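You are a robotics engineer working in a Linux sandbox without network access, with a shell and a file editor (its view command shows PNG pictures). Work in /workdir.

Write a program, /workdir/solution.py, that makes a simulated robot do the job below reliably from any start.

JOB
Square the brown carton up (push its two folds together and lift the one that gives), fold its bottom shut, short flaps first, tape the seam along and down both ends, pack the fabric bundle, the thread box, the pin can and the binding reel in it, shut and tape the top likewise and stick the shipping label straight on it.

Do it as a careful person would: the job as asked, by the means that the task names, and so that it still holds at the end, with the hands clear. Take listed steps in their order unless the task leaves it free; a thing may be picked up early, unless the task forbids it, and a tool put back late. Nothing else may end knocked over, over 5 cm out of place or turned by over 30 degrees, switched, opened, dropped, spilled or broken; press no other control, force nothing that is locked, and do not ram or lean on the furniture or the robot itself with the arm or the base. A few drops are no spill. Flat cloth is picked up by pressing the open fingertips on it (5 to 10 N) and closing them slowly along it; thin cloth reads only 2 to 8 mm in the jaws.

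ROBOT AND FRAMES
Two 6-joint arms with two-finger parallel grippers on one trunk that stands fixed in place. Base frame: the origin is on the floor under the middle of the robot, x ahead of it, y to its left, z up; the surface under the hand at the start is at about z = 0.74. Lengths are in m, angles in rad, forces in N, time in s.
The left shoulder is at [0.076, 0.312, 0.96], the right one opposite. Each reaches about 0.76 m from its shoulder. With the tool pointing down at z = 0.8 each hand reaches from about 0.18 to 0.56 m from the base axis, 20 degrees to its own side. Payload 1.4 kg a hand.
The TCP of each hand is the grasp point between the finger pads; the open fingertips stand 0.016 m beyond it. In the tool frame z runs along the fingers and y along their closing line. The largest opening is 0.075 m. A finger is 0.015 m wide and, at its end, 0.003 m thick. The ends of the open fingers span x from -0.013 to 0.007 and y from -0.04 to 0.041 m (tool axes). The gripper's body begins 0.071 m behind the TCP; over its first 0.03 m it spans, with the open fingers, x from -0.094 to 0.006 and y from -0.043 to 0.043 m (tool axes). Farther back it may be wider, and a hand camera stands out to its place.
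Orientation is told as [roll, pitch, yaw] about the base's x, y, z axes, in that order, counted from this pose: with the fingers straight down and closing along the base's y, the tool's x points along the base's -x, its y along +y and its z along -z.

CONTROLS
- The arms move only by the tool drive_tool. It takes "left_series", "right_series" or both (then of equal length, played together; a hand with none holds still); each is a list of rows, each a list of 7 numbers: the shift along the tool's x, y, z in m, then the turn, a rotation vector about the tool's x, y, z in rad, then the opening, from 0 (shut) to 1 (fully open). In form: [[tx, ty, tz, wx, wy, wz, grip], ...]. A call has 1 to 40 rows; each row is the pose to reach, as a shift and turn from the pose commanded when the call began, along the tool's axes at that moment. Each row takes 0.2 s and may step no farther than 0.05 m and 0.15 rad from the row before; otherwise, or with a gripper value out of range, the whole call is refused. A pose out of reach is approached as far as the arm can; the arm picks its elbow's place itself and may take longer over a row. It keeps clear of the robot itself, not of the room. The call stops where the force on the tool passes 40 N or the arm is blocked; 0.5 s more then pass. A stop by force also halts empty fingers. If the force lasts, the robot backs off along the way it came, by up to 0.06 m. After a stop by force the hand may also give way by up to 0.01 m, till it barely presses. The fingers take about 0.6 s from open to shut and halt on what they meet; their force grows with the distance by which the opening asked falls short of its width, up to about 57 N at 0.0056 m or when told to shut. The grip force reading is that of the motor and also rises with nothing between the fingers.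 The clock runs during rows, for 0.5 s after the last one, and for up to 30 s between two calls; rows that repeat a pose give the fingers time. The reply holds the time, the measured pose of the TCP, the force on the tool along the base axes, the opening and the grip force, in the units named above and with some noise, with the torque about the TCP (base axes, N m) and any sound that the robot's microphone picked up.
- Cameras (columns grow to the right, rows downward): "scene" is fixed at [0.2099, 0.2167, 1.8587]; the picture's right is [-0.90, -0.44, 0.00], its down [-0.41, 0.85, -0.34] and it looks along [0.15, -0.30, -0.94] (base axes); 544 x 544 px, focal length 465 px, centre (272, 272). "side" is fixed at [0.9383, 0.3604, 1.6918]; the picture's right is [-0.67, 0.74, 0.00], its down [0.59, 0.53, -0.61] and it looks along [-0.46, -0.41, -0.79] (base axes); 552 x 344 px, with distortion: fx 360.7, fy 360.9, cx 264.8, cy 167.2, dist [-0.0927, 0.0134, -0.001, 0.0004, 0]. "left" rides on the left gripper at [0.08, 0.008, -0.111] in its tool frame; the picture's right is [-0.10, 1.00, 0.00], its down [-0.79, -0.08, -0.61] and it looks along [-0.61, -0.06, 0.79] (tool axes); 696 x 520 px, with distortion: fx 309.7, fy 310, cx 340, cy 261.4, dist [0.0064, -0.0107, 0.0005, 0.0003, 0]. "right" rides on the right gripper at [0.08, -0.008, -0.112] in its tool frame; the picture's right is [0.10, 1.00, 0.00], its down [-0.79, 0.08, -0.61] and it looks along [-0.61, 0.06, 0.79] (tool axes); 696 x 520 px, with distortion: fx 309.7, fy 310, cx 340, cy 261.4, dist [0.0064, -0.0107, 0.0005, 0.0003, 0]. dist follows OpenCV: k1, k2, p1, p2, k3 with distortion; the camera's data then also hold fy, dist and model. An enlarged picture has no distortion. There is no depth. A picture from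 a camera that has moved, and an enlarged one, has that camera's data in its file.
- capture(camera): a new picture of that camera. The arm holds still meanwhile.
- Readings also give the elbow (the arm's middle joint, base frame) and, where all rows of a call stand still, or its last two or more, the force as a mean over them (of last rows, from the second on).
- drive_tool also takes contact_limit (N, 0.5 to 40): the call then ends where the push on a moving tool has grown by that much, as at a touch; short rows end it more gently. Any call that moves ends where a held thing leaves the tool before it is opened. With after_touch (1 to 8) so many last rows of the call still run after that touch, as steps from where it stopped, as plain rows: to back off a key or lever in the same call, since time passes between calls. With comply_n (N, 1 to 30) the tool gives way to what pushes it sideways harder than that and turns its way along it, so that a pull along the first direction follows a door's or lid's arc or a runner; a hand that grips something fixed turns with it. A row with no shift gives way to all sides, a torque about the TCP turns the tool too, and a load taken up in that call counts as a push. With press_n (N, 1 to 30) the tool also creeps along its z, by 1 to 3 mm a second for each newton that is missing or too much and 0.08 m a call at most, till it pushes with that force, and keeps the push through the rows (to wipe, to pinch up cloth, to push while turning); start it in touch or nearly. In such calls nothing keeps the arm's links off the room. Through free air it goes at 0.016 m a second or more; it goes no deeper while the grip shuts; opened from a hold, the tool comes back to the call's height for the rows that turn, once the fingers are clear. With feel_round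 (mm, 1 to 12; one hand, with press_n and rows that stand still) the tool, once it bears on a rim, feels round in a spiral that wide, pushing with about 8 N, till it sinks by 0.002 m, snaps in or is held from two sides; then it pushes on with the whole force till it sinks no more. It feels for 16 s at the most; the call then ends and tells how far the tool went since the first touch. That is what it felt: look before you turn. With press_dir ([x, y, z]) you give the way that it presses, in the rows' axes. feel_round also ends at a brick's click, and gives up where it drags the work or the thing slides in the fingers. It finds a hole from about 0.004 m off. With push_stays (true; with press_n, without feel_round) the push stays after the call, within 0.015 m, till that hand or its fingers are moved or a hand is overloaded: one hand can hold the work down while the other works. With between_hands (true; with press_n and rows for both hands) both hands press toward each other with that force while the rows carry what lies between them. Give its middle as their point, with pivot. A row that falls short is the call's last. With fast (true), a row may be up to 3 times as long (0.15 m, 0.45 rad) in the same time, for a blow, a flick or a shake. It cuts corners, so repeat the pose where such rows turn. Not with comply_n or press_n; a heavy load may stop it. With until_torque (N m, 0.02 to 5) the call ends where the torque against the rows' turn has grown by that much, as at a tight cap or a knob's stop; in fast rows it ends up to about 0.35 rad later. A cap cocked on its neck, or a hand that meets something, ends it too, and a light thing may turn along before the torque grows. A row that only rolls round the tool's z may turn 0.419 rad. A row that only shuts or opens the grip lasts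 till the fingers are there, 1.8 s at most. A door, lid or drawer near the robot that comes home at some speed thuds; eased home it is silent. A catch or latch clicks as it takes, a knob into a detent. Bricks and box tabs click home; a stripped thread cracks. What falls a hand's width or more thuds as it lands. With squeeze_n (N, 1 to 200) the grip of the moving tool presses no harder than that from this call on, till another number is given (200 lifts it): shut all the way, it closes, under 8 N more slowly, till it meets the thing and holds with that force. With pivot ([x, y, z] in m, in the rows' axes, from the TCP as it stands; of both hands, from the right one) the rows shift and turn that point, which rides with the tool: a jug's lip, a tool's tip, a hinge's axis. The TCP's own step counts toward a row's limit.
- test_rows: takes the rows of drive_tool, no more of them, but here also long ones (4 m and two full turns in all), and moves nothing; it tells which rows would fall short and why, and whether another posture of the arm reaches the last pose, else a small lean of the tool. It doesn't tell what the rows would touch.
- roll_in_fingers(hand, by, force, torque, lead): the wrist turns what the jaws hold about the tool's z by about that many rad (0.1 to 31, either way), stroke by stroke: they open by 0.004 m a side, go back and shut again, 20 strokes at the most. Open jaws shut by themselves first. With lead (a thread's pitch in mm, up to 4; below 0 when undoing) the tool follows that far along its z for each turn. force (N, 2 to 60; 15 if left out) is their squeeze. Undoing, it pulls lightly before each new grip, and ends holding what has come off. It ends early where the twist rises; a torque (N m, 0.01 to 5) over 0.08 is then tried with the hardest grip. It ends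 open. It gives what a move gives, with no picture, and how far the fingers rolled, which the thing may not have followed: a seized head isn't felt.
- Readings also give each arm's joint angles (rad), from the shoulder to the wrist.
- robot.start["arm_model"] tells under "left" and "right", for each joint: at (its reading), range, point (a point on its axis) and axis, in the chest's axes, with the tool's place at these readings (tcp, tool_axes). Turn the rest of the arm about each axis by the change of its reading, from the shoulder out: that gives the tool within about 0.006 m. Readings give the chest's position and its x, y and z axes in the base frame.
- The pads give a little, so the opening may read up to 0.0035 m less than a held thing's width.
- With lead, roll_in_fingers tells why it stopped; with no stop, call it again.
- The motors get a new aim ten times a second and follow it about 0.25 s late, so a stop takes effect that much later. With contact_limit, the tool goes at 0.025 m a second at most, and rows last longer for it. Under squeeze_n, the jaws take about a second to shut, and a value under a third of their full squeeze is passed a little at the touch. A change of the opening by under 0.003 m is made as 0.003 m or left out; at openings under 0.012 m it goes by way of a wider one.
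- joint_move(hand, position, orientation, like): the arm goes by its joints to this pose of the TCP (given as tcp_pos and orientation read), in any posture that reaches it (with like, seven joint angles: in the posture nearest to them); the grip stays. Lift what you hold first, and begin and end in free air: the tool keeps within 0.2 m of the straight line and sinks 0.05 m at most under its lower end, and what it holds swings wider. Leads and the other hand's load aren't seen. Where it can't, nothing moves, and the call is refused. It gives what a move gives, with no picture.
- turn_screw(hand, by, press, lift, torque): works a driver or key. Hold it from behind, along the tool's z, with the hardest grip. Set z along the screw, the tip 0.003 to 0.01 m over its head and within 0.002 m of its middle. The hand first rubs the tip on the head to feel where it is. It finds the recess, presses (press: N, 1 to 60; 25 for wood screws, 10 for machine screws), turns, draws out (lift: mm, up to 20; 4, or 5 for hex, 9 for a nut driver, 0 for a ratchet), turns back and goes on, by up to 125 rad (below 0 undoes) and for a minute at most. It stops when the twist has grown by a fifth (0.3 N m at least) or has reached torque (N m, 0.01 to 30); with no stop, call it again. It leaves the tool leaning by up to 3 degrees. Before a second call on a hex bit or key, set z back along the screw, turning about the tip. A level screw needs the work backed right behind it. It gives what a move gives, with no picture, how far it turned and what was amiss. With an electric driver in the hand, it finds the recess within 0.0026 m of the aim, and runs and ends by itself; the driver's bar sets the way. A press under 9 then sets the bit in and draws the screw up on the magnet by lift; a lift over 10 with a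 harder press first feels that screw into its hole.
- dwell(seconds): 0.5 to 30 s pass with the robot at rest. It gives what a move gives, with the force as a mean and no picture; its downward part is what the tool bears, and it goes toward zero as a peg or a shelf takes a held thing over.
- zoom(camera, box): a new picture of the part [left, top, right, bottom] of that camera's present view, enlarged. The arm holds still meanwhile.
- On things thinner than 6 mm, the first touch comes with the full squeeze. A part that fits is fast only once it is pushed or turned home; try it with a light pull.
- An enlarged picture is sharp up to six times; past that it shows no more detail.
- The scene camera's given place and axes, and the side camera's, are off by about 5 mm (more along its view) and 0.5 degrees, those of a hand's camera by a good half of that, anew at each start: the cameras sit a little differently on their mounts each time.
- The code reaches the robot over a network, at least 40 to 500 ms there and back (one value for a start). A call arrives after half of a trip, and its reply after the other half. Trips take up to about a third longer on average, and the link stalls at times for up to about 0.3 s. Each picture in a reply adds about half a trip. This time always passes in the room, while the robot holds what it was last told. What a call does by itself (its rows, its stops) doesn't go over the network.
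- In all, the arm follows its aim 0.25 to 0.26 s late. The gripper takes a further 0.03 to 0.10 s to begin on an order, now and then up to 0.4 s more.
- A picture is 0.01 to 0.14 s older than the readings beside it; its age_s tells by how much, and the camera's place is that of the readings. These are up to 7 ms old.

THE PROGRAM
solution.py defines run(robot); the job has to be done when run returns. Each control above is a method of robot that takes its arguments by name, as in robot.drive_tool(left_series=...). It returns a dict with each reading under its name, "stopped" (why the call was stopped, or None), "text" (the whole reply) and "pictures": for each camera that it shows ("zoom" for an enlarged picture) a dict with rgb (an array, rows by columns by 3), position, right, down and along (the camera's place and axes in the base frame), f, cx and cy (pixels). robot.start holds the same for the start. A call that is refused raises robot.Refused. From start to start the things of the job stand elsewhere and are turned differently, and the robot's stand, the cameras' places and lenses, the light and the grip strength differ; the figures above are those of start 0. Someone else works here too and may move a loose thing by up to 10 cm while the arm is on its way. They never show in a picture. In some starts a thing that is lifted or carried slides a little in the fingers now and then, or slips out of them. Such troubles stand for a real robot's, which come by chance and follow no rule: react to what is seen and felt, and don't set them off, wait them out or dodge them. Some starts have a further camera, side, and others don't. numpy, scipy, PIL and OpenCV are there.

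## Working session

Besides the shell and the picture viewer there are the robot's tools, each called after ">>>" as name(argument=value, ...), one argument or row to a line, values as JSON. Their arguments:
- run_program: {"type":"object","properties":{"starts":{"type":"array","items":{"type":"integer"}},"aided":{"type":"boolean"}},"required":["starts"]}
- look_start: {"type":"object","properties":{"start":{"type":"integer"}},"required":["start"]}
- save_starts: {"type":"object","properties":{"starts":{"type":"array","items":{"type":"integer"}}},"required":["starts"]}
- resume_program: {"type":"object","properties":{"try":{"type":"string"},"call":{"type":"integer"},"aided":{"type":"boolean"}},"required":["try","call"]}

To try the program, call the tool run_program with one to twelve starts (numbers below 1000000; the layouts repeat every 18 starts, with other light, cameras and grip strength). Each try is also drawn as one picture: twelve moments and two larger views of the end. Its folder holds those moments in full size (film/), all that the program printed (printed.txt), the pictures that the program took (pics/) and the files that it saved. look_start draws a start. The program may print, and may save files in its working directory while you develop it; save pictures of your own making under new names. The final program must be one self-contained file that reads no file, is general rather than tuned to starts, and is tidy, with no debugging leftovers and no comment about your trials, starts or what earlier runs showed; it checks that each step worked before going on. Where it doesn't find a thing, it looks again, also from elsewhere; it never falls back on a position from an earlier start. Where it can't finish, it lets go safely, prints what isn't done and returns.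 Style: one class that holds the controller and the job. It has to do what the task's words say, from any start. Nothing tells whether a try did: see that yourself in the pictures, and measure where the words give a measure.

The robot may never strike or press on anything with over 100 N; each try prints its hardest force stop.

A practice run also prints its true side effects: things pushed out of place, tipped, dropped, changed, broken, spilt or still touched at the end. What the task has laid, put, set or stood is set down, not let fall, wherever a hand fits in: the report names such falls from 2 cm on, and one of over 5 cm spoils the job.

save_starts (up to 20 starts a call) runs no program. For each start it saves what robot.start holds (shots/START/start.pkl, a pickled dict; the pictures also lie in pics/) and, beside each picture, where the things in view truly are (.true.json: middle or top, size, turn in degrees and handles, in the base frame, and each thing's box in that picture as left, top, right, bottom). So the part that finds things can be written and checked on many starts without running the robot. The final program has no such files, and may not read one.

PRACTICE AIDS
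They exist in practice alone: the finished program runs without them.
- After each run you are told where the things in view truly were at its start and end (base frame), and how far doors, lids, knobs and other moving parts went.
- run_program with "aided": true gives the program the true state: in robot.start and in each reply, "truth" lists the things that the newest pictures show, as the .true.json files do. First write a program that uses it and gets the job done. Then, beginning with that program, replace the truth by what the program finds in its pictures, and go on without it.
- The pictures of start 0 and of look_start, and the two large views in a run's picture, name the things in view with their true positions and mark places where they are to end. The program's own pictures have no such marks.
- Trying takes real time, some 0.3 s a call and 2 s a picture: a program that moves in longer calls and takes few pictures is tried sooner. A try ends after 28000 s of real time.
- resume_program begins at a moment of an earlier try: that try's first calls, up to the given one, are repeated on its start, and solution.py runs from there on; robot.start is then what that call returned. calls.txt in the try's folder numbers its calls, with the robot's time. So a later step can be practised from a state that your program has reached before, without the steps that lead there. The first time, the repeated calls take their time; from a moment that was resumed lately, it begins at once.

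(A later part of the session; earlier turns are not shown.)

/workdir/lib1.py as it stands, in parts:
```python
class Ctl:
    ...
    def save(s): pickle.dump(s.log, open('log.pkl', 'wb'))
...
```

```bash
cd /workdir; for s in 266 274; do echo == $s; grep -n -A22 "== open_carton" runs/106_start$s/log.txt | cut -c1-220 | head -64; done
```

```text
== 266
109:== open_carton @109
110-110   SEEN C[545 -10 746] y21.9 s2.0 up(0, 0, 0, 0) fit 0.84 true C[546 -5 746] y23 t0 s2  0s
111-111 travel  l[499 100 780] e[-1 -1 -3] r1 o0.0 r[589 -119 783] e[-1 2 1] r0 o0.0 C[546 -5 746] y23 t0 s2  
112-112 drag  l[476 136 748] e[-4 6 -4] r1 o0.0 r[481 -106 753] e[1 4 0] r1 o0.0 C[490 16 746] y4 t0 s2  
113-113 drag  l[477 135 778] e[-3 5 -4] r1 o0.0 r[477 -112 779] e[-3 -2 -3] r1 o0.0 C[490 14 746] y3 t0 s2  
114-114 travel  l[176 543 989] e[2 -2 -1] r0 o0.0 r[173 -545 989] e[-1 0 -1] r0 o0.0 C[490 14 746] y3 t0 s2  
115-115   SEEN C[490 10 746] y2.7 s2.0 up(0, 0, 0, 0) fit 0.84 true C[490 14 746] y3 t0 s2  0s
116-116 travel  l[478 204 779] e[-3 -1 0] r0 o37.0 r[500 -186 781] e[1 -2 1] r0 o0.0 C[490 14 746] y3 t0 s2  
117-117 open_carton  l[479 202 740] e[-2 -2 16] r1 o36.8 r[498 -184 739] e[-1 1 14] r0 o0.0 C[490 14 746] y3 t0 s2  
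118-118 push  l[481 184 742] e[0 7 6] r1 o37.0 r[498 -184 740] e[-1 1 0] r0 o0.0 C[491 4 746] y4 t0 s2  
119-119 push  l[482 182 743] e[0 5 7] r0 o37.0 r[498 -181 741] e[-1 3 1] r0 o0.0 C[491 4 746] y4 t0 s2  
120-120 push  l[478 181 761] e[-3 5 -6] r1 o37.0 r[497 -180 741] e[-1 5 1] r0 o0.0 C[490 4 755] y4 t3 s2  
121-121 push  l[478 178 790] e[-4 5 -6] r1 o37.0 r[497 -177 741] e[-1 7 1] r1 o0.0 C[490 3 770] y4 t8 s2  
122-122 push  l[479 172 820] e[-3 6 -6] r1 o37.0 r[497 -175 741] e[-1 9 1] r1 o0.0 C[490 1 785] y4 t12 s2  
123-123 push  l[481 160 849] e[-1 3 -7] r2 o37.0 r[496 -188 741] e[-3 -3 1] r2 o0.0 C[490 2 750] y4 t0 s4  stopped in row 3 (right hand): the force on the tool passed its limit at 40 N (the readings are from after the st
124-FAILED RuntimeError('a move was stopped in row 3 (right hand): the force on the tool passed its limit at 40 N (the readings are from after the stop); the commanded pose is now the measured one')
125-124 let_go  l[481 155 851] e[-1 -5 2] r2 o52.0 r[497 -181 744] e[1 7 2] r2 o15.0 C[490 16 749] y4 t0 s4  
126-125 let_go  r[490 -181 797] e[0 5 -4] r2 o15.0 C[490 16 749] y4 t0 s4  
127-126 let_go  l[478 168 902] e[-3 -2 -6] r2 o52.0 C[490 16 749] y4 t0 s4  
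128-127 travel  l[176 544 976] e[2 -1 -14] r3 o52.0 r[173 -543 967] e[-1 2 -23] r3 o15.0 C[490 16 749] y4 t0 s4  
129-128 anchor  l[172 542 988] e[-2 -3 -2] r1 o52.0 C[490 16 749] y4 t0 s4  
130-129 anchor  r[172 -541 985] e[-2 4 -5] r2 o15.0 C[490 16 749] y4 t0 s4  
131-130   SEEN C[491 11 746] y3.1 s2.0 up(0, 0, 0, 0) fit 0.85 true C[490 16 749] y4 t0 s4  0s
--
138:== open_carton @136
139-137   SEEN C[491 11 746] y3.1 s2.0 up(0, 0, 0, 0) fit 0.85 true C[490 16 749] y4 t0 s4  0s
140-138 travel  l[480 206 778] e[0 0 -1] r0 o37.0 r[501 -182 781] e[-1 1 1] r0 o0.6 C[490 16 749] y4 t0 s4  
141-139 open_carton  l[480 206 740] e[0 0 16] r0 o37.2 r[502 -182 739] e[0 2 14] r0 o0.6 C[490 16 749] y4 t0 s4  
142-140 push  l[481 189 742] e[-1 9 6] r1 o37.0 r[501 -182 740] e[0 0 0] r0 o0.6 C[492 8 750] y4 t0 s4  
143-141 push  l[481 187 743] e[-1 7 7] r1 o37.0 r[500 -177 740] e[-1 5 0] r1 o0.0 C[492 8 750] y4 t0 s4  
144-142 push  l[480 186 760] e[-2 8 -6] r1 o37.0 r[501 -177 741] e[-1 5 1] r1 o0.0 C[491 8 758] y5 t5 s9  
145-143 push  l[479 178 795] e[-3 4 -1] r1 o37.0 r[501 -175 741] e[-1 7 1] r1 o0.0 C[491 6 776] y5 t15 s19  
146-144 push  l[481 165 830] e[-2 -3 4] r1 o37.0 r[501 -173 741] e[-1 9 1] r1 o0.0 C[492 -1 794] y4 t26 s30  
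147-145 open_carton  l[491 -59 943] e[-3 -10 2] r2 o37.2 r[501 -184 742] e[-1 3 2] r1 o0.2 C[499 -122 845] y2 t104 s106  
148-146 open_carton  l[483 159 844] e[0 0 1] r0 o37.0 r[501 -183 740] e[-1 4 0] r1 o0.6 C[496 -8 802] y2 t34 s35  
149-147 open_carton  l[482 185 881] e[-1 1 -2] r0 o37.0 r[502 -210 779] e[0 2 -1] r1 o0.6 C[494 28 790] y2 t0 s36  
150-148 travel  l[173 544 991] e[-1 -1 1] r0 o37.0 r[174 -543 989] e[0 2 -1] r0 o0.6 C[494 28 790] y2 t0 s36  
151-149   SEEN C[494 23 790] y1.3 s36.8 up(0, 0, 0, 0) fit 0.86 true C[494 28 790] y2 t0 s36  1s
152-153   SEEN fabric bundle [515 441] y23 true [509 450 756] y23.0 t0
153-153   SEEN thread box [556 318] y93 true [552 325 755] y-86.0 t0
154-153   SEEN binding reel [377 -293] y0 true [380 -292 757] y-103.0 t0
155-153   SEEN pin can [579 -357] y94 true [582 -352 753] y-174.0 t0
156-153   SEEN tape gun [452 -445] y-100 true [455 -437 769] y-99.0 t0
157-== erect @153
158-154 travel  r[365 -29 856] e[-2 2 3] r1 o52.4 C[494 28 790] y2 t0 s36  
159-155 stand_up  r[412 13 837] e[0 2 2] r1 o52.4 C[494 28 790] y2 t0 s36  
160-156 grip  r[414 12 838] e[1 1 3] r1 o2.8 C[493 26 778] y2 t0 s18 bb-8 
== 274
71:== open_carton @77
72-78   SEEN C[442 1 746] y0.7 s2.0 up(0, 0, 0, 0) fit 0.80 true C[450 1 746] y1 t0 s2  0s
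73-79 travel  l[440 125 779] e[-1 4 -3] r0 o0.0 r[443 -119 783] e[-1 0 1] r0 o0.0 C[450 1 746] y1 t0 s2  
74-80 drag  l[476 122 749] e[-4 2 -3] r1 o0.0 r[482 -121 754] e[2 -1 2] r0 o0.0 C[487 -1 746] y2 t0 s2  
75-81 drag  l[480 121 782] e[0 1 -1] r0 o0.0 r[483 -121 784] e[3 -1 2] r0 o0.0 C[487 -1 746] y1 t0 s2  
76-82 travel  l[174 546 989] e[0 1 -1] r0 o0.0 r[174 -546 990] e[0 -1 0] r0 o0.0 C[487 -1 746] y1 t0 s2  
77-83   SEEN C[479 -1 746] y1.1 s2.0 up(0, 0, 0, 0) fit 0.84 true C[487 -1 746] y1 t0 s2  0s
78-84 travel  l[476 194 778] e[1 0 -1] r0 o38.0 r[482 -195 782] e[-1 0 2] r0 o0.0 C[487 -1 746] y1 t0 s2  
79-85 open_carton  l[473 193 739] e[-2 -2 15] r1 o37.7 r[481 -193 740] e[-2 2 15] r0 o0.0 C[487 -1 746] y1 t0 s2  
80-86 push  l[482 174 744] e[6 6 9] r1 o38.0 r[480 -192 741] e[-3 1 1] r0 o0.0 C[490 -10 747] y0 t0 s2  
81-87 push  l[482 172 744] e[6 3 9] r1 o38.0 r[480 -189 741] e[-3 4 1] r1 o0.0 C[490 -10 746] y0 t0 s2  
82-88 push  l[475 171 759] e[-1 4 -6] r1 o38.0 r[480 -188 742] e[-3 6 2] r1 o0.0 C[486 -10 754] y1 t3 s2  
83-89 push  l[474 167 788] e[-2 3 -6] r1 o38.0 r[480 -186 742] e[-3 7 2] r1 o0.0 C[486 -11 768] y1 t7 s2  
84-90 push  l[476 161 817] e[-1 5 -8] r1 o38.0 r[481 -184 742] e[-2 9 2] r1 o0.0 C[486 -12 782] y1 t12 s2  
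85-91 push  l[475 149 846] e[-1 1 -9] r1 o38.0 r[478 -192 742] e[-5 1 2] r2 o0.0 C[487 -10 751] y1 t1 s5  stopped in row 3 (right hand): the force on the tool passed its limit at 40 N (the readings are from after the sto
86-FAILED RuntimeError('a move was stopped in row 3 (right hand): the force on the tool passed its limit at 40 N (the readings are from after the stop); the commanded pose is now the measured one')
87-92 let_go  l[475 145 848] e[0 -4 2] r1 o52.9 r[479 -188 743] e[1 4 1] r1 o15.0 C[487 3 750] y1 t0 s4  
88-93 let_go  r[475 -188 800] e[2 3 -2] r2 o15.0 C[487 3 750] y1 t0 s4  
89-94 let_go  l[474 158 901] e[-1 -2 -4] r1 o52.9 C[487 3 750] y1 t0 s4  
90-95 travel  l[176 546 978] e[2 1 -12] r2 o52.9 r[172 -544 971] e[-2 1 -19] r3 o15.0 C[487 3 750] y1 t0 s4  
91-96 anchor  l[172 543 987] e[-2 -2 -3] r1 o52.9 C[487 3 750] y1 t0 s4  
92-97 anchor  r[171 -540 985] e[-3 5 -5] r1 o15.0 C[487 3 750] y1 t0 s4  
93-98   SEEN C[479 3 746] y0.6 s2.0 up(0, 0, 0, 0) fit 0.85 true C[487 3 750] y1 t0 s4  0s
--
100:== open_carton @104
101-105   SEEN C[479 3 746] y0.6 s2.0 up(0, 0, 0, 0) fit 0.85 true C[487 3 750] y1 t0 s4  0s
102-106 travel  l[477 196 780] e[0 -3 1] r0 o38.0 r[485 -189 781] e[3 2 1] r1 o1.5 C[487 3 750] y1 t0 s4  
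103-107 open_carton  l[476 195 739] e[-1 -4 16] r1 o37.7 r[482 -189 741] e[0 2 16] r0 o1.5 C[487 3 750] y1 t0 s4  
104-108 push  l[476 180 741] e[-1 7 6] r1 o38.0 r[481 -189 741] e[-1 1 1] r0 o1.4 C[488 -4 750] y1 t0 s4  
105-109 push  l[477 177 742] e[-1 5 7] r0 o38.0 r[481 -185 742] e[0 5 2] r1 o0.8 C[488 -4 750] y1 t0 s4  
106-110 push  l[476 176 761] e[-1 5 -4] r1 o38.0 r[481 -184 742] e[0 5 2] r1 o0.6 C[488 -4 758] y1 t5 s9  
107-111 push  l[476 169 794] e[-2 2 -1] r0 o38.0 r[481 -181 742] e[-1 8 2] r1 o0.1 C[487 -7 776] y1 t15 s19  
108-112 push  l[478 154 832] e[0 -6 7] r2 o38.0 r[481 -180 742] e[0 10 2] r2 o0.0 C[488 -13 794] y1 t26 s31  
109-113 open_carton  l[480 -65 940] e[0 -9 -1] r1 o38.0 r[481 -190 744] e[-1 5 4] r1 o1.1 C[488 -130 845] y-1 t102 s104  
110-114 open_carton  l[478 153 842] e[0 0 -1] r0 o38.0 r[481 -189 741] e[0 5 1] r1 o1.4 C[488 -19 800] y0 t34 s34  
111-115 open_carton  l[476 176 881] e[-2 -1 -2] r0 o38.0 r[481 -216 780] e[-1 4 0] r1 o1.5 C[488 15 788] y0 t0 s35  
112-116 travel  l[172 542 987] e[-2 -3 -3] r0 o38.0 r[175 -544 992] e[1 1 2] r0 o1.5 C[488 15 788] y0 t0 s35  
113-117   SEEN C[481 16 789] y-0.4 s36.0 up(0, 0, 0, 0) fit 0.84 true C[488 15 788] y0 t0 s35  1s
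114-121   SEEN fabric bundle [425 343] y40 true [431 345 756] y-139.0 t0
115-121   SEEN thread box [615 340] y84 true [622 342 755] y-96.0 t0
116-121   SEEN pin can [370 -234] y90 true [378 -235 753] y-85.0 t0
117-121   SEEN binding reel [370 -336] y0 true [378 -338 757] y-12.0 t0
118-121   SEEN tape gun [425 -447] y-119 true [436 -444 769] y-121.0 t0
119-== erect @121
120-122 travel  r[351 -16 855] e[-1 1 4] r0 o52.4 C[488 15 788] y0 t0 s35  
121-123 stand_up  r[399 24 835] e[0 1 3] r0 o52.4 C[488 15 788] y0 t0 s35  
122-124 grip  r[401 24 837] e[1 1 5] r1 o2.7 C[482 22 786] y-3 t12 s15 bb-8 
```

```bash
cd /workdir && sed -n '/^272 /,/^450 /p' runs/106_start265/log.txt | grep -v "SEEN \(thread\|pin\|bind\|fabric\)" | cut -c1-190 | sed 's/ t90 s8.*//'
```

```text
272 travel  r[642 -102 887] e[24 -21 32] r7 o37.8 C[493 -11 862] y64
  DROPPED
FAILED RuntimeError('a thing has slipped out of the jaws')
273 let_go  r[654 -94 1039] e[-3 1 -35] r6 o52.8 C[493 -11 862] y64
274 let_go  r[622 -143 1043] e[-4 2 -46] r9 o52.8 C[493 -11 862] y64
275 travel  l[176 549 990] e[2 4 0] r1 o2.2 r[159 -550 1015] e[-15 -5 25] r9 o52.8 C[493 -11 862] y64
276 anchor  l[175 548 989] e[1 3 -1] r0 o2.2 C[493 -11 862] y64
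277 anchor  r[171 -542 991] e[-3 3 1] r2 o52.8 C[493 -11 862] y64
278   SEEN C[482 -11 862] y62.9 s90.0 up(47, 85, 47, 85) fit 0.86 true C[493 -11 862] y64
   AFTER DROP gun [718 -9 789] y-96.0 t90 z[676 903]
284   SEEN tape gun [677 -16] y-97 true [718 -9 789] y-96.0 t90
== step @284
288   SEEN tape gun [677 -16] y-97 true [718 -9 789] y-96.0 t90
== step @288
289   SEEN tape gun [677 -16] y-97 true [718 -9 789] y-96.0 t90
290   SEEN tape gun [677 -16] y-97 true [718 -9 789] y-96.0 t90
291 travel  r[697 -55 899] e[-5 -4 21] r3 o0.0 C[499 -4 866] y65 t93 s89 lb88 rb89 fb47 bb71 bt4 
292 anchor  r[697 -55 897] e[-5 -4 19] r2 o0.0 C[496 -7 862] y65
293 drag  r[611 -23 872] e[8 16 23] r6 o0.0 C[426 -4 862] y71 t90 s92 lb88 rb89 fb47 bb85 
294 drag  r[609 -32 887] e[6 7 9] r3 o0.0 C[423 -11 862] y70 t90 s92 lb88 rb89 fb47 bb70 
    gun [718 -9 789] y-96.0 t90 z[676 903]
297 travel  r[172 -543 988] e[-2 2 -2] r0 o0.0 C[416 -13 862] y67 t90 s92 lb88 rb89 fb47 bb69 
298   SEEN C[405 -16 862] y66.1 s90.0 up(47, 85, 47, 85) fit 0.84 true C[416 -13 862] y67 t90 s92 lb88 rb89 fb47 bb69 1s
299   SEEN tape gun [675 -14] y-97 true [718 -9 789] y-96.0 t90
300 travel  r[693 -56 877] e[-7 -7 -1] r0 o0.0 C[415 -16 862] y67 t90 s92 lb88 rb88 fb47 bb48 
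301 drag  r[575 -44 812] e[-26 -6 -37] r7 o0.0 C[356 -13 862] y73 t90 s90 lb88 rb87 fb47 bb47 
302 drag  r[598 -34 875] e[-3 4 -4] r1 o0.0 C[356 -13 862] y73 t90 s90 lb88 rb87 fb47 bb47 
    gun [651 4 769] y-105.0 t0 z[740 798]
305 travel  r[173 -542 989] e[-1 3 -1] r1 o0.0 C[356 -13 862] y73 t90 s90 lb88 rb87 fb47 bb47 
306   SEEN C[346 -12 862] y71.8 s90.0 up(47, 85, 47, 85) fit 0.81 true C[356 -13 862] y73 t90 s90 lb88 rb87 fb47 bb47 0s
307   SEEN tape gun [637 -4] y-107 true [651 4 769] y-105.0 t0
308 travel  r[639 -38 830] e[0 -2 0] r1 o0.0 C[356 -13 862] y73 t90 s90 lb88 rb87 fb47 bb47 
309 drag  r[535 -209 793] e[-9 -9 -7] r4 o0.0 C[356 -13 862] y73 t90 s90 lb88 rb87 fb47 bb47 
310 drag  r[533 -212 797] e[-11 -12 -3] r3 o0.0 C[356 -13 862] y73 t90 s90 lb88 rb87 fb47 bb47 
311 drag  r[541 -208 828] e[-2 -7 -2] r1 o0.0 C[356 -13 862] y73 t90 s90 lb88 rb87 fb47 bb47 
312 travel  r[176 -545 988] e[2 0 -2] r1 o0.0 C[356 -13 862] y73 t90 s90 lb88 rb87 fb47 bb47 
313   SEEN C[346 -12 862] y71.7 s90.0 up(47, 85, 47, 85) fit 0.81 true C[356 -13 862] y73 t90 s90 lb88 rb87 fb47 bb47 0s
314   SEEN tape gun [544 -180] y-117 true [561 -175 769] y-117.0 t0
315 travel  r[587 -60 805] e[1 -2 0] r0 o75.0 C[356 -13 862] y73 t90 s90 lb88 rb87 fb47 bb47 
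316 swing_gun  r[586 -58 757] e[0 0 1] r0 o75.0 C[356 -13 862] y73 t90 s90 lb88 rb87 fb47 bb47 
317 grip  r[585 -58 750] e[-2 0 -5] r1 o22.4 C[356 -13 862] y73 t90 s90 lb88 rb87 fb47 bb47 
318 swing_gun  r[584 -55 1021] e[-3 3 -34] r4 o22.0 C[356 -13 862] y73 t90 s90 lb87 rb87 fb47 bb47 
319 swing_gun  r[582 -56 1047] e[-4 1 -8] r2 o22.0 C[356 -13 862] y73 t90 s90 lb87 rb87 fb47 bb47 
320 swing_gun  r[508 -323 1026] e[-2 -3 -5] r1 o22.0 C[356 -13 862] y73 t90 s90 lb87 rb87 fb47 bb47 
321 grip  r[506 -322 1025] e[-3 -2 -6] r1 o21.6 C[356 -13 862] y73 t90 s90 lb87 rb87 fb47 bb47 
322 swing_gun  r[510 -318 974] e[-3 -3 -9] r2 o21.6 C[356 -13 862] y73 t90 s90 lb87 rb87 fb47 bb47 
323 swing_gun  r[430 -473 792] e[13 1 38] r3 o22.2 C[356 -13 862] y73 t90 s90 lb87 rb87 fb47 bb47 
324 swing_gun  r[424 -478 755] e[6 -4 2] r2 o22.0 C[356 -13 862] y73 t90 s90 lb87 rb87 fb47 bb47 
325 grip  r[417 -474 752] e[0 0 -1] r0 o60.0 C[356 -13 862] y73 t90 s90 lb87 rb87 fb47 bb47 
326 swing_gun  r[416 -474 802] e[-1 1 -1] r0 o60.0 C[356 -13 862] y73 t90 s90 lb87 rb87 fb47 bb47 
    gun [484 -364 769] y56.0 t0 z[740 798]
329 travel  r[175 -545 990] e[1 0 0] r0 o60.0 C[356 -13 862] y73 t90 s90 lb87 rb87 fb47 bb47 
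330   SEEN C[346 -12 862] y71.8 s90.0 up(47, 85, 47, 85) fit 0.78 true C[356 -13 862] y73 t90 s90 lb87 rb87 fb47 bb47 0s
331   SEEN tape gun [468 -353] y59 true [484 -364 769] y56.0 t0
  SPOT tape gun [360 -460] -110 7s
332 travel  r[450 -420 863] e[1 -1 0] r0 o60.0 C[356 -13 862] y73 t90 s90 lb87 rb87 fb47 bb47 
333   like 0.76 [2 4 0]
334 pick  r[452 -414 753] e[0 1 0] r0 o60.0 C[356 -13 862] y73 t90 s90 lb87 rb87 fb47 bb47 
335 grip  r[453 -413 753] e[1 1 0] r0 o21.8 C[356 -13 862] y73 t90 s90 lb87 rb87 fb47 bb47 
336 pick  r[451 -412 800] e[-1 3 -3] r1 o21.8 C[356 -13 862] y73 t90 s90 lb87 rb87 fb47 bb47 
337 travel  r[370 -428 803] e[-2 0 0] r0 o21.8 C[356 -13 862] y73 t90 s90 lb87 rb87 fb47 bb47 
338 put  r[369 -431 755] e[-3 -3 1] r1 o21.8 C[356 -13 862] y73 t90 s90 lb87 rb87 fb47 bb47 
339 put  r[369 -430 754] e[-3 -2 0] r1 o21.8 C[356 -13 862] y73 t90 s90 lb87 rb87 fb47 bb47 
340 grip  r[369 -430 753] e[-2 -2 0] r1 o59.8 C[356 -13 862] y73 t90 s90 lb87 rb87 fb47 bb47 
341 put  r[369 -430 803] e[-2 -2 0] r1 o59.8 C[356 -13 862] y73 t90 s90 lb87 rb87 fb47 bb47 
342 travel  r[175 -548 989] e[1 -3 -1] r0 o59.8 C[356 -13 862] y73 t90 s90 lb87 rb87 fb47 bb47 
343   SEEN tape gun [366 -485] y-109 true [383 -483 769] y-109.0 t0
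344 travel  r[364 -434 804] e[-1 0 0] r0 o59.8 C[356 -13 862] y73 t90 s90 lb87 rb87 fb47 bb47 
345   like 0.76 [0 0 0]
346 pick  r[363 -433 752] e[-1 0 -1] r0 o59.8 C[356 -13 862] y73 t90 s90 lb87 rb87 fb47 bb47 
347 grip  r[364 -434 752] e[0 0 -1] r0 o21.8 C[356 -13 862] y73 t90 s90 lb87 rb87 fb47 bb47 
348 pick  r[362 -434 802] e[-2 0 -1] r1 o21.8 C[356 -13 862] y73 t90 s90 lb87 rb87 fb47 bb47 
349 travel  r[511 -53 879] e[20 7 23] r5 o37.8 C[356 -13 862] y73 t90 s90 lb87 rb87 fb47 bb47 
  DROPPED
FAILED RuntimeError('a thing has slipped out of the jaws')
350 let_go  r[526 -49 1048] e[-2 1 -18] r4 o52.8 C[356 -13 862] y73 t90 s90 lb87 rb87 fb47 bb47 
351 let_go  r[505 -105 1053] e[-5 1 -25] r6 o52.8 C[356 -13 862] y73 t90 s90 lb87 rb87 fb47 bb47 
352 travel  l[175 542 986] e[1 -3 -4] r1 o2.2 r[157 -545 1011] e[-17 0 21] r7 o52.8 C[356 -13 862] y73 t90 s90 lb87 rb87 fb47 bb47 
353 anchor  l[174 542 987] e[0 -3 -3] r1 o2.2 C[356 -13 862] y73 t90 s90 lb87 rb87 fb47 bb47 
354 anchor  r[173 -546 994] e[-1 -1 4] r1 o52.8 C[356 -13 862] y73 t90 s90 lb87 rb87 fb47 bb47 
355   SEEN C[346 -12 862] y71.7 s90.0 up(47, 85, 47, 85) fit 0.80 true C[356 -13 862] y73 t90 s90 lb87 rb87 fb47 bb47 0s
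   AFTER DROP gun [597 61 789] y-115.0 t90 z[676 903]
361   SEEN tape gun [558 65] y-114 true [597 61 789] y-115.0 t90
362   SEEN tape gun [557 66] y-116 true [597 61 789] y-115.0 t90
363 travel  r[569 22 878] e[0 -3 0] r0 o0.0 C[356 -13 862] y73 t90 s90 lb87 rb87 fb47 bb47 
364 drag  r[648 -29 826] e[-11 -10 -23] r4 o0.0 C[359 -20 872] y67 t90 s90 lb87 rb87 fb47 bb47 
365 drag  r[660 -22 871] e[1 -3 -8] r1 o0.0 C[290 3 863] y71 t86 s90 lb87 rb87 fb47 bb47 
    gun [600 47 789] y-122.0 t90 z[676 903]
368 travel  r[175 -543 990] e[1 2 0] r1 o0.0 C[290 3 863] y71 t86 s90 lb87 rb87 fb47 bb47 
369   SEEN C[291 11 862] y68.1 s90.0 up(47, 85, 47, 85) fit 0.63 true C[290 3 863] y71 t86 s90 lb87 rb87 fb47 bb47 0s
370   SEEN tape gun [561 56] y-124 true [600 47 789] y-122.0 t90
371 travel  r[566 14 880] e[-2 1 1] r0 o0.0 C[289 3 862] y71 t86 s90 lb87 rb87 fb47 bb47 
372 drag  r[502 71 856] e[17 2 7] r5 o0.0 C[282 10 862] y76 t88 s92 lb87 rb89 fb47 bb46 
373 drag  r[495 69 884] e[11 0 6] r3 o0.0 C[280 10 878] y74 t85 s92 lb87 rb89 fb47 bb46 
    gun [556 74 769] y-124.0 t0 z[740 798]
376 travel  r[176 -543 990] e[2 2 0] r0 o0.0 C[283 15 871] y83 t90 s92 lb87 rb89 fb47 bb46 
377   SEEN C[288 18 862] y81.8 s90.0 up(47, 85, 47, 85) fit 0.61 true C[283 15 871] y83 t90 s92 lb87 rb89 fb47 bb46 1s
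378   SEEN tape gun [542 68] y-127 true [556 74 769] y-124.0 t0
379 travel  r[533 36 832] e[0 -1 2] r0 o0.0 C[280 22 858] y83 t90 s90 lb87 rb87 fb47 bb46 
380 drag  r[453 -195 796] e[15 -68 -4] r17 o0.0 C[290 -60 868] y43 t76 s92 lb87 rb89 fb44 bb46 rt32 the right forearm leant on something, up to 9 N 
381 drag  r[466 -175 810] e[29 -49 10] r13 o0.0 C[290 -53 874] y45 t74 s92 lb87 rb89 fb44 bb46 rt31 the right forearm leant on something, up to 7 N 
382 drag  r[483 -141 870] e[45 -14 40] r12 o0.0 C[284 -38 899] y48 t70 s92 lb87 rb89 fb44 bb46 rt35 the right forearm leant on something, up to 6 N 
383 travel  r[174 -544 990] e[0 1 0] r0 o0.0 C[279 -38 886] y40 t77 s92 lb87 rb89 fb44 bb46 rt35 
385   SEEN C[299 -58 862] y129.6 s90.0 up(47, 85, 47, 85) fit 0.65 true C[279 -38 886] y40 t77 s92 lb87 rb89 fb44 bb46 rt35 1s
386   SEEN tape gun [482 -16] y-66 true [537 -9 769] y-142.0 t0
387 travel  r[417 95 812] e[2 4 8] r1 o74.8 C[294 -49 865] y40 t77 s90 lb87 rb87 fb44 bb46 rt15 
388 swing_gun  r[412 93 756] e[-3 3 2] r1 o74.8 C[294 -49 865] y40 t77 s90 lb87 rb87 fb44 bb46 rt15 
389 grip  r[410 90 748] e[-5 0 -5] r1 o0.0 C[294 -49 865] y40 t77 s90 lb87 rb87 fb44 bb46 rt15 
390 let_go  r[409 92 748] e[-1 1 0] r0 o15.0 C[294 -49 865] y40 t77 s90 lb87 rb87 fb44 bb46 rt15 
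391 let_go  r[415 77 803] e[-2 0 -3] r1 o15.0 C[294 -49 865] y40 t77 s90 lb87 rb87 fb44 bb46 rt15 
392 travel  r[174 -543 990] e[0 2 0] r1 o15.0 C[294 -49 865] y40 t77 s90 lb87 rb87 fb44 bb46 rt15 
393   SEEN C[298 -58 862] y129.5 s90.0 up(47, 85, 47, 85) fit 0.65 true C[294 -49 865] y40 t77 s90 lb87 rb87 fb44 bb46 rt15 0s
   AFTER DROP gun [537 -9 769] y-142.0 t0 z[740 798]
399   SEEN tape gun [521 -13] y-143 true [537 -9 769] y-142.0 t0
400   SEEN tape gun [521 -12] y-145 true [537 -9 769] y-142.0 t0
401 travel  r[515 -42 845] e[13 -4 15] r3 o0.0 C[292 -42 865] y42 t77 s92 lb89 rb89 fb44 bb46 rt12 the right wrist leant on something, up to 6 N 
402 anchor  r[516 -40 846] e[14 -2 16] r3 o0.0 C[292 -41 865] y43 t77 s92 lb89 rb89 fb44 bb46 rt12 the right wrist leant on something, up to 5 N 
403 drag  r[458 -184 787] e[6 -60 -13] r12 o0.0 C[262 -64 850] y8 t74 s92 lb89 rb88 fb44 bb46 the right wrist leant on something, up to 44 N stopped in row 32 (right hand): the arm was block
404 let_go  r[468 -182 793] e[9 3 6] r3 o15.0 C[262 -64 851] y8 t75 s91 lb89 rb88 fb44 bb46 
405 let_go  r[439 -188 844] e[13 2 7] r3 o15.0 C[262 -63 850] y8 t74 s91 lb88 rb88 fb44 bb46 
406 travel  l[173 544 991] e[-1 -1 1] r0 o2.2 r[179 -544 974] e[5 1 -16] r3 o15.0 C[262 -63 850] y8 t74 s91 lb88 rb88 fb44 bb46 
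407 anchor  l[173 544 991] e[-1 -1 1] r0 o2.2 C[262 -63 850] y8 t74 s91 lb88 rb88 fb44 bb46 
408 anchor  r[174 -545 983] e[0 0 -7] r2 o15.0 C[262 -63 850] y8 t74 s91 lb88 rb88 fb44 bb46 
410   SEEN C[272 -81 862] y108.9 s90.0 up(47, 85, 47, 85) fit 0.52 true C[262 -63 850] y8 t74 s91 lb88 rb88 fb44 bb46 1s
   AFTER DROP gun [459 -81 769] y-136.0 t0 z[740 798]
416   SEEN tape gun [443 -85] y-137 true [459 -81 769] y-136.0 t0
417   SEEN tape gun [443 -85] y-137 true [459 -81 769] y-136.0 t0
418 travel  r[522 20 809] e[-3 4 4] r1 o75.0 C[262 -62 850] y8 t74 s91 lb88 rb88 fb44 bb46 
419 swing_gun  r[521 20 757] e[-3 4 2] r1 o75.0 C[262 -62 850] y8 t74 s91 lb87 rb88 fb44 bb46 
420 grip  r[520 18 753] e[-5 3 -2] r1 o22.0 C[262 -62 850] y8 t74 s90 lb87 rb88 fb44 bb46 
421 swing_gun  r[524 20 1024] e[-1 4 -31] r4 o22.0 C[262 -44 852] y6 t57 s90 lb87 rb87 fb44 bb46 rt7 
422 swing_gun  r[524 19 1047] e[-1 4 -8] r1 o22.0 C[262 -44 852] y6 t57 s90 lb87 rb87 fb44 bb46 rt7 
423 swing_gun  r[509 -324 1025] e[-1 -3 -6] r1 o22.0 C[262 -44 852] y6 t57 s90 lb87 rb87 fb44 bb46 rt7 
424 grip  r[509 -326 1024] e[-1 -5 -7] r1 o21.8 C[262 -44 852] y6 t57 s90 lb87 rb87 fb44 bb46 rt7 
425 swing_gun  r[509 -319 973] e[-4 -3 -10] r2 o21.8 C[262 -44 852] y6 t57 s90 lb87 rb87 fb44 bb46 rt7 
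426 swing_gun  r[430 -473 790] e[13 2 36] r2 o22.8 C[261 -44 852] y6 t57 s90 lb87 rb87 fb44 bb46 rt7 
427 swing_gun  r[424 -476 762] e[7 -2 8] r2 o22.4 C[261 -44 852] y6 t57 s90 lb87 rb87 fb44 bb46 rt7 
428 grip  r[420 -476 754] e[3 -1 1] r1 o60.4 C[261 -44 852] y5 t57 s90 lb87 rb87 fb44 bb46 rt7 
429 swing_gun  r[417 -474 803] e[0 0 0] r0 o60.4 C[261 -44 851] y5 t57 s90 lb87 rb87 fb44 bb46 rt7 
    gun [485 -364 769] y59.0 t0 z[740 798]
432 travel  r[175 -545 990] e[1 0 0] r0 o60.4 C[261 -44 851] y5 t57 s90 lb87 rb87 fb44 bb46 rt7 
433   SEEN C[270 -38 862] y95.6 s90.0 up(47, 85, 47, 85) fit 0.61 true C[261 -44 851] y5 t57 s90 lb87 rb87 fb44 bb46 rt7 0s
434   SEEN tape gun [469 -353] y62 true [485 -364 769] y59.0 t0
  SPOT tape gun [360 -460] -110 7s
435 travel  r[455 -420 866] e[1 0 3] r1 o60.4 C[260 -44 850] y5 t57 s90 lb87 rb87 fb44 bb46 rt7 
436   like 0.74 [2 6 0]
437 pick  r[454 -413 755] e[-1 1 1] r0 o60.4 C[260 -44 850] y5 t57 s90 lb87 rb87 fb44 bb46 rt7 
438 grip  r[455 -412 752] e[0 2 -1] r0 o21.8 C[260 -44 850] y5 t57 s90 lb87 rb87 fb44 bb46 rt7 
439 pick  r[455 -410 801] e[-1 3 -3] r1 o21.8 C[260 -45 850] y5 t57 s90 lb87 rb87 fb44 bb46 rt7 
440 travel  r[368 -428 802] e[-4 0 -1] r1 o21.8 C[260 -45 850] y5 t57 s90 lb87 rb87 fb44 bb46 rt7 
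441 put  r[369 -431 755] e[-3 -4 2] r1 o21.8 C[260 -44 850] y5 t57 s90 lb87 rb87 fb44 bb46 rt7 
442 put  r[370 -431 754] e[-2 -3 1] r1 o21.8 C[260 -44 850] y5 t57 s90 lb87 rb87 fb44 bb46 rt7 
443 grip  r[369 -431 753] e[-3 -3 0] r1 o59.8 C[260 -44 850] y5 t57 s90 lb87 rb87 fb44 bb46 rt7 
444 put  r[370 -430 802] e[-2 -2 -1] r1 o59.8 C[260 -44 850] y5 t57 s90 lb87 rb87 fb44 bb46 rt7 
445 travel  r[173 -545 992] e[-1 0 2] r0 o59.8 C[260 -44 850] y4 t57 s90 lb87 rb87 fb44 bb46 rt7 
446   SEEN tape gun [367 -484] y-110 true [385 -482 769] y-109.0 t0
== step @446
== !job(self,'tape',stop='lay_on_side') @446
```

```bash
cd /workdir && cat t_slip.py; grep -l "slipped" runs/*/printed.txt | wc -l; ls -d runs/*/ | wc -l; for f in $(grep -l "slipped" runs/0[6-9]*/printed.txt runs/10[0-2]*/printed.txt); do d=$(dirname $f); echo $d $(grep -c slipped $f) $(test -f $d/log.txt && grep "held thing left" $d/log.txt | cut -c1-70 | tr '\n' '|'); done
```

```text
from sn import *
import sys
for s in sys.argv[1:]:
    d=glob.glob('runs/097_*'+s)[0]
    o=overviews(d); T=[]
    for k in sorted(o):
        pl=plan_of(o[k](),vec(.55,-.17,0),vec(.30,.42),.77)
        im=cv2.resize(np.clip(pl.image[::-1,::-1]*190,0,255).astype(np.uint8),(322,230),interpolation=cv2.INTER_AREA); cv2.putText(im,f'{s} {k}',(3,14),0,.5,(255,0,0),1); T.append(im)
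    T+=[T[0]*0]*(-len(T)%6)
    Image.fromarray(np.vstack([np.hstack(T[i:i+6]) for i in range(0,len(T),6)])).save(f'v/slip{s}.png')
25
248
runs/080_start8 2 80 pick r[596 -218 821] e[19 0 17] r5 o0.0 C[523 66 746] y-21 t0 s2 |337 travel r[370 -584 930] e[-213 -471 151] r96 o0.0 C[479 -21 785] y|
runs/087_start101 1
runs/088_start115 1
runs/088_start117 1
runs/088_start119 1
runs/091_start115 4 321 pick l[321 443 807] e[-1 -1 0] r0 o36.5 C[460 -28 785] y-1 t90 s8|488 travel r[714 -227 911] e[118 -122 133] r160 o0.0 C[484 -16 785] y|
runs/093_start200 1
runs/093_start205 1
runs/093_start210 1
runs/094_start206 2
runs/094_start216 1
runs/094_start220 1
runs/095_start207 2 519 pick r[440 -524 818] e[10 2 14] r3 o0.0 C[458 -44 785] y50 t90 s9|
runs/097_start236 1
runs/097_start243 1
runs/097_start245 1
runs/098_start253 1
runs/100_start265 1
runs/100_start274 1
runs/101_start270 1
runs/101_start279 1
```

```bash
cd /workdir && sed -n '/^239 /,$p' runs/106_start266/log.txt | grep -v "SEEN \(thread\|pin\|bind\|fabric\|C\)\|anchor\|let_go\| put \|like" | cut -c1-190 | sed 's/ t90 s8.*//'
```

```text
239 travel  r[495 -333 827] e[-79 -216 -28] r38 o37.8 C[457 -16 862] y52
  DROPPED
FAILED RuntimeError('a thing has slipped out of the jaws')
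242 travel  l[170 541 990] e[-4 -4 0] r1 o1.6 r[165 -541 992] e[-9 4 2] r6 o52.8 C[457 -16 862] y52
   AFTER DROP gun [651 -236 767] y-104.0 t176 z[727 807]
251   SEEN tape gun [649 -246] y-104 true [651 -236 767] y-104.0 t176
252   SEEN tape gun [652 -246] y-104 true [651 -236 767] y-104.0 t176
253 travel  r[631 -274 830] e[-3 -1 0] r0 o0.0 C[457 -16 862] y52
254 drag  r[697 -393 795] e[-2 -8 -5] r1 o0.0 C[457 -16 862] y52
255 drag  r[697 -389 823] e[-2 -4 -7] r1 o0.0 C[457 -16 862] y52
256 travel  r[175 -546 988] e[1 -1 -2] r0 o0.0 C[457 -16 862] y52
258   SEEN tape gun [670 -353] y-19 true [672 -347 767] y-19.0 t176
259 travel  r[565 -297 805] e[0 1 1] r1 o75.0 C[457 -16 862] y52
260 swing_gun  r[565 -296 754] e[0 2 1] r0 o75.0 C[457 -16 862] y52
261 grip  r[564 -298 752] e[-2 1 -1] r0 o22.6 C[457 -16 862] y52
262 swing_gun  r[565 -295 1032] e[-1 3 -21] r3 o22.0 C[457 -16 862] y52
263 swing_gun  r[563 -296 1049] e[-2 3 -4] r1 o22.0 C[457 -16 862] y52
264 swing_gun  r[567 -243 1024] e[-5 -3 -7] r2 o22.0 C[457 -16 862] y52
265 grip  r[566 -242 1023] e[-6 -2 -8] r2 o21.8 C[457 -16 862] y52
266 swing_gun  r[569 -238 970] e[-5 -4 -14] r4 o21.8 C[457 -16 862] y52
267 swing_gun  r[491 -391 793] e[14 3 39] r3 o23.2 C[457 -16 862] y52
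268 swing_gun  r[482 -396 755] e[5 -1 1] r1 o23.2 C[457 -16 862] y52
269 grip  r[481 -395 755] e[4 -1 1] r1 o60.0 C[457 -16 862] y52
270 swing_gun  r[478 -393 803] e[1 1 -1] r1 o60.0 C[457 -16 862] y52
    gun [536 -280 769] y57.0 t0 z[740 798]
273 travel  r[176 -544 992] e[2 1 2] r0 o60.0 C[457 -16 862] y52
275   SEEN tape gun [536 -278] y56 true [536 -280 769] y57.0 t0
  SPOT tape gun [440 -420] -100 6s
276 travel  r[515 -344 864] e[0 -1 1] r0 o60.0 C[457 -16 862] y52
278 pick  r[514 -342 754] e[-1 1 0] r0 o60.0 C[457 -16 862] y52
279 grip  r[514 -342 752] e[-1 1 -1] r0 o21.8 C[457 -16 862] y52
280 pick  r[515 -342 798] e[0 1 -6] r1 o21.8 C[457 -16 862] y52
281 travel  r[445 -384 804] e[-1 1 1] r0 o21.8 C[457 -16 862] y52
284 grip  r[445 -384 751] e[-2 1 -1] r0 o59.8 C[457 -16 862] y52
286 travel  r[174 -544 989] e[0 1 -1] r1 o59.8 C[457 -16 862] y52
287   SEEN tape gun [453 -443] y-100 true [457 -436 769] y-99.0 t0
== step @287
291   SEEN tape gun [453 -443] y-101 true [457 -436 769] y-99.0 t0
== step @291
292   SEEN tape gun [453 -443] y-100 true [457 -436 769] y-99.0 t0
293 travel  r[443 -393 803] e[-1 0 -1] r0 o59.8 C[457 -16 862] y52
295 pick  r[442 -395 754] e[-2 -1 0] r0 o59.8 C[457 -16 862] y52
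296 grip  r[442 -395 753] e[-2 -1 -1] r0 o21.8 C[457 -16 862] y52
297 pick  r[441 -396 800] e[-3 -1 -4] r1 o21.8 C[457 -16 862] y52
298 travel  r[590 -141 867] e[16 -24 12] r6 o37.8 C[457 -16 862] y52
  DROPPED
FAILED RuntimeError('a thing has slipped out of the jaws')
301 travel  l[176 548 990] e[2 3 0] r1 o1.6 r[164 -545 1009] e[-10 0 19] r7 o52.4 C[457 -16 862] y52
   AFTER DROP gun [765 -188 767] y-104.0 t176 z[726 808]
310   SEEN tape gun [763 -199] y-103 true [765 -188 767] y-104.0 t176
== step @310
314   SEEN tape gun [765 -199] y-103 true [765 -188 767] y-104.0 t176
== step @314
315   SEEN tape gun [764 -199] y-103 true [765 -188 767] y-104.0 t176
316   SEEN tape gun [768 -199] y-104 true [765 -188 767] y-104.0 t176
317 travel  r[743 -224 836] e[-6 2 6] r1 o0.0 C[457 -16 862] y52
318 drag  r[544 -231 788] e[-16 -5 -12] r4 o0.0 C[456 -16 862] y51
319 drag  r[546 -230 790] e[-14 -5 -10] r3 o0.0 C[456 -15 862] y51
320 drag  r[557 -227 827] e[-2 -2 -3] r1 o0.0 C[456 -13 862] y52
321 travel  r[175 -544 989] e[1 1 -1] r1 o0.0 C[456 -13 862] y52
323   SEEN tape gun [590 -212] y-106 true [594 -202 767] y-106.0 t176
324 travel  r[570 -242 829] e[-1 -3 -1] r1 o0.0 C[456 -13 862] y52
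325 drag  r[522 -259 795] e[-10 -11 -5] r3 o0.0 C[456 -13 862] y52
326 drag  r[532 -251 830] e[0 -3 0] r1 o0.0 C[456 -13 862] y52
327 travel  r[175 -543 989] e[1 2 -1] r0 o0.0 C[456 -13 862] y52
329   SEEN tape gun [552 -235] y-115 true [557 -226 769] y-114.0 t179
330 travel  r[528 -256 829] e[-1 1 -1] r0 o0.0 C[456 -13 862] y52
331 drag  r[488 -299 795] e[-13 -13 -5] r4 o0.0 C[456 -13 862] y52
332 drag  r[500 -290 828] e[-1 -5 -2] r1 o0.0 C[456 -13 862] y52
333 travel  r[175 -545 988] e[1 0 -2] r0 o0.0 C[456 -13 862] y52
335   SEEN tape gun [521 -275] y-118 true [525 -270 767] y-118.0 t176
336 travel  r[598 -167 809] e[1 3 4] r0 o75.0 C[456 -13 862] y52
337 swing_gun  r[595 -168 757] e[-2 2 1] r0 o75.0 C[456 -13 862] y52
338 grip  r[594 -168 752] e[-3 2 -4] r1 o22.4 C[456 -13 862] y52
339 swing_gun  r[600 -168 1029] e[3 2 -27] r3 o22.0 C[456 -13 862] y52
340 swing_gun  r[596 -169 1054] e[-1 1 -1] r1 o22.0 C[456 -13 862] y52
341 swing_gun  r[677 -207 1036] e[-2 0 0] r0 o22.0 C[456 -13 862] y52
342 grip  r[677 -207 1035] e[-1 0 -1] r0 o21.8 C[456 -13 862] y52
343 swing_gun  r[681 -206 988] e[0 0 -5] r1 o21.8 C[456 -13 862] y52
344 swing_gun  r[583 -268 912] e[83 2 158] r19 o46.4 C[456 -13 862] y52
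345 swing_gun  r[620 -264 874] e[120 6 120] r30 o60.0 C[456 -13 862] y52
346 grip  r[620 -263 874] e[120 7 120] r30 o61.2 C[456 -13 862] y52
347 swing_gun  r[597 -275 886] e[98 -5 83] r25 o61.6 C[456 -13 862] y52
    gun [640 -343 827] y-65.0 t75 z[682 971]
350 travel  r[479 -360 840] e[305 185 -150] r71 o58.8 C[456 -13 862] y52
FAILED RuntimeError('a thing has slipped out of the jaws')
353 travel  l[174 544 989] e[0 -1 -1] r1 o1.6 r[172 -545 990] e[-2 0 0] r0 o73.6 C[456 -13 862] y52
   AFTER DROP gun [610 -378 769] y-28.0 t0 z[740 798]
362   SEEN tape gun [610 -384] y-30 true [610 -378 769] y-28.0 t0
== step @362
363   SEEN tape gun [610 -383] y-30 true [610 -378 769] y-28.0 t0
364   SEEN tape gun [610 -384] y-29 true [610 -378 769] y-28.0 t0
  SPOT tape gun [440 -440] -100 5s
365 travel  r[544 -369 866] e[0 -2 2] r0 o60.8 C[456 -13 862] y52
367 pick  r[545 -372 754] e[-1 -1 1] r0 o60.8 C[456 -13 862] y52
368 grip  r[544 -372 752] e[-2 0 -2] r0 o21.8 C[456 -13 862] y52
369 pick  r[543 -372 798] e[-3 -1 -5] r1 o21.8 C[456 -13 862] y52
370 travel  r[447 -402 804] e[0 1 2] r0 o21.8 C[456 -13 862] y52
373 grip  r[444 -403 752] e[-3 0 0] r0 o59.8 C[456 -13 862] y52
375 travel  r[173 -546 990] e[-1 -1 0] r0 o59.8 C[456 -13 862] y52
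376   SEEN tape gun [452 -466] y-100 true [456 -458 769] y-99.0 t0
377 travel  r[440 -415 801] e[-3 1 -3] r0 o59.8 C[456 -13 862] y52
379 pick  r[442 -417 753] e[0 0 -1] r0 o59.8 C[456 -13 862] y52
380 grip  r[440 -418 752] e[-2 0 -2] r0 o21.8 C[456 -13 862] y52
381 pick  r[438 -418 799] e[-4 -1 -4] r1 o21.8 C[456 -13 862] y52
382 travel  r[505 -347 832] e[-68 -233 -23] r39 o37.8 C[456 -13 862] y52
  DROPPED
FAILED RuntimeError('a thing has slipped out of the jaws')
385 travel  l[174 543 992] e[0 -2 2] r1 o1.6 r[160 -542 996] e[-14 3 6] r6 o52.8 C[456 -13 862] y52
   AFTER DROP gun [679 -289 767] y-74.0 t176 z[727 808]
394   SEEN tape gun [675 -301] y-73 true [679 -289 767] y-74.0 t176
395   SEEN tape gun [674 -300] y-73 true [679 -289 767] y-74.0 t176
396 travel  r[671 -331 832] e[-1 1 2] r0 o0.0 C[456 -13 862] y52
397 drag  r[563 -335 794] e[-9 -3 -6] r2 o0.0 C[456 -13 862] y52
398 drag  r[571 -334 828] e[-2 -1 -2] r1 o0.0 C[456 -13 862] y52
399 travel  r[174 -547 991] e[0 -2 1] r0 o0.0 C[456 -13 862] y52
401   SEEN tape gun [581 -302] y-75 true [585 -293 767] y-75.0 t176
402 travel  r[576 -335 828] e[-3 0 -2] r1 o0.0 C[456 -13 862] y52
403 drag  r[533 -322 795] e[-7 2 -5] r2 o0.0 C[456 -13 862] y52
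404 drag  r[539 -322 827] e[-1 2 -3] r0 o0.0 C[456 -13 862] y52
405 travel  r[175 -545 989] e[1 0 -1] r0 o0.0 C[456 -13 862] y52
407   SEEN tape gun [561 -284] y-87 true [562 -280 768] y-87.0 t174
408 travel  r[574 -157 809] e[2 -2 4] r1 o75.0 C[456 -13 862] y52
409 swing_gun  r[572 -155 771] e[0 1 16] r1 o75.0 C[456 -13 862] y52
410 grip  r[575 -152 773] e[2 3 18] r1 o53.6 C[456 -13 862] y52
413 travel  r[174 -543 989] e[0 2 -1] r0 o68.8 C[456 -13 862] y52
   AFTER DROP gun [569 -279 767] y-90.0 t176 z[727 808]
420   SEEN tape gun [567 -285] y-90 true [569 -279 767] y-90.0 t176
421   SEEN tape gun [567 -285] y-90 true [569 -279 767] y-90.0 t176
422 travel  r[588 -158 810] e[4 -1 5] r1 o74.8 C[456 -13 862] y52
423 swing_gun  r[584 -156 770] e[0 2 15] r0 o74.8 C[456 -13 862] y52
424 grip  r[588 -154 773] e[3 3 18] r1 o57.6 C[456 -13 862] y52
FAILED RuntimeError('the jaws have missed the tape gun') 
== failed @424
```

```bash
cd /workdir && ls runs/106_start266/film runs/106_start266/pics | tail -60 | tr '\n' ' '; python3 - <<'E'
import glob,json,numpy as np,cv2
from PIL import Image
d='runs/106_start266/pics/'
fs=sorted(glob.glob(d+'*.png'))
T=[]
for i,f in enumerate(fs):
    if (f.endswith('_scene.png') or f.endswith('_side.png')) and i+1<len(fs) and fs[i+1].endswith('zoom.png') and i>10:
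        im=cv2.resize(np.array(Image.open(fs[i+1]).convert('RGB')),(400,300),interpolation=cv2.INTER_AREA); cv2.putText(im,f[-14:],(3,14),0,.5,(255,0,0),1); T.append(im)
T+=[T[0]*0]*(-len(T)%4)
Image.fromarray(np.vstack([np.hstack(T[i:i+4]) for i in range(0,len(T),4)])).save('v/m.png')
E
```

```text
407_zoom.json 407_zoom.png 408_zoom.json 408_zoom.png 409_zoom.json 409_zoom.png 410_zoom.json 410_zoom.png 411_zoom.json 411_zoom.png 412_zoom.json 412_zoom.png 413_zoom.json 413_zoom.png 415_right.json 415_right.png 426_zoom.json 426_zoom.png 428_right.json 428_right.png 438_zoom.json 438_zoom.png 439_side.json 439_side.png 440_zoom.json 440_zoom.png 441_zoom.json 441_zoom.png 442_zoom.json 442_zoom.png 443_zoom.json 443_zoom.png 444_zoom.json 444_zoom.png 445_zoom.json 445_zoom.png 451_zoom.json 451_zoom.png 452_zoom.json 452_zoom.png 457_zoom.json 457_zoom.png 458_zoom.json 458_zoom.png 466_zoom.json 466_zoom.png 467_side.json 467_side.png 468_zoom.json 468_zoom.png 469_zoom.json 469_zoom.png 470_zoom.json 470_zoom.png 471_zoom.json 471_zoom.png 472_zoom.json 472_zoom.png 473_zoom.json 473_zoom.png 
```

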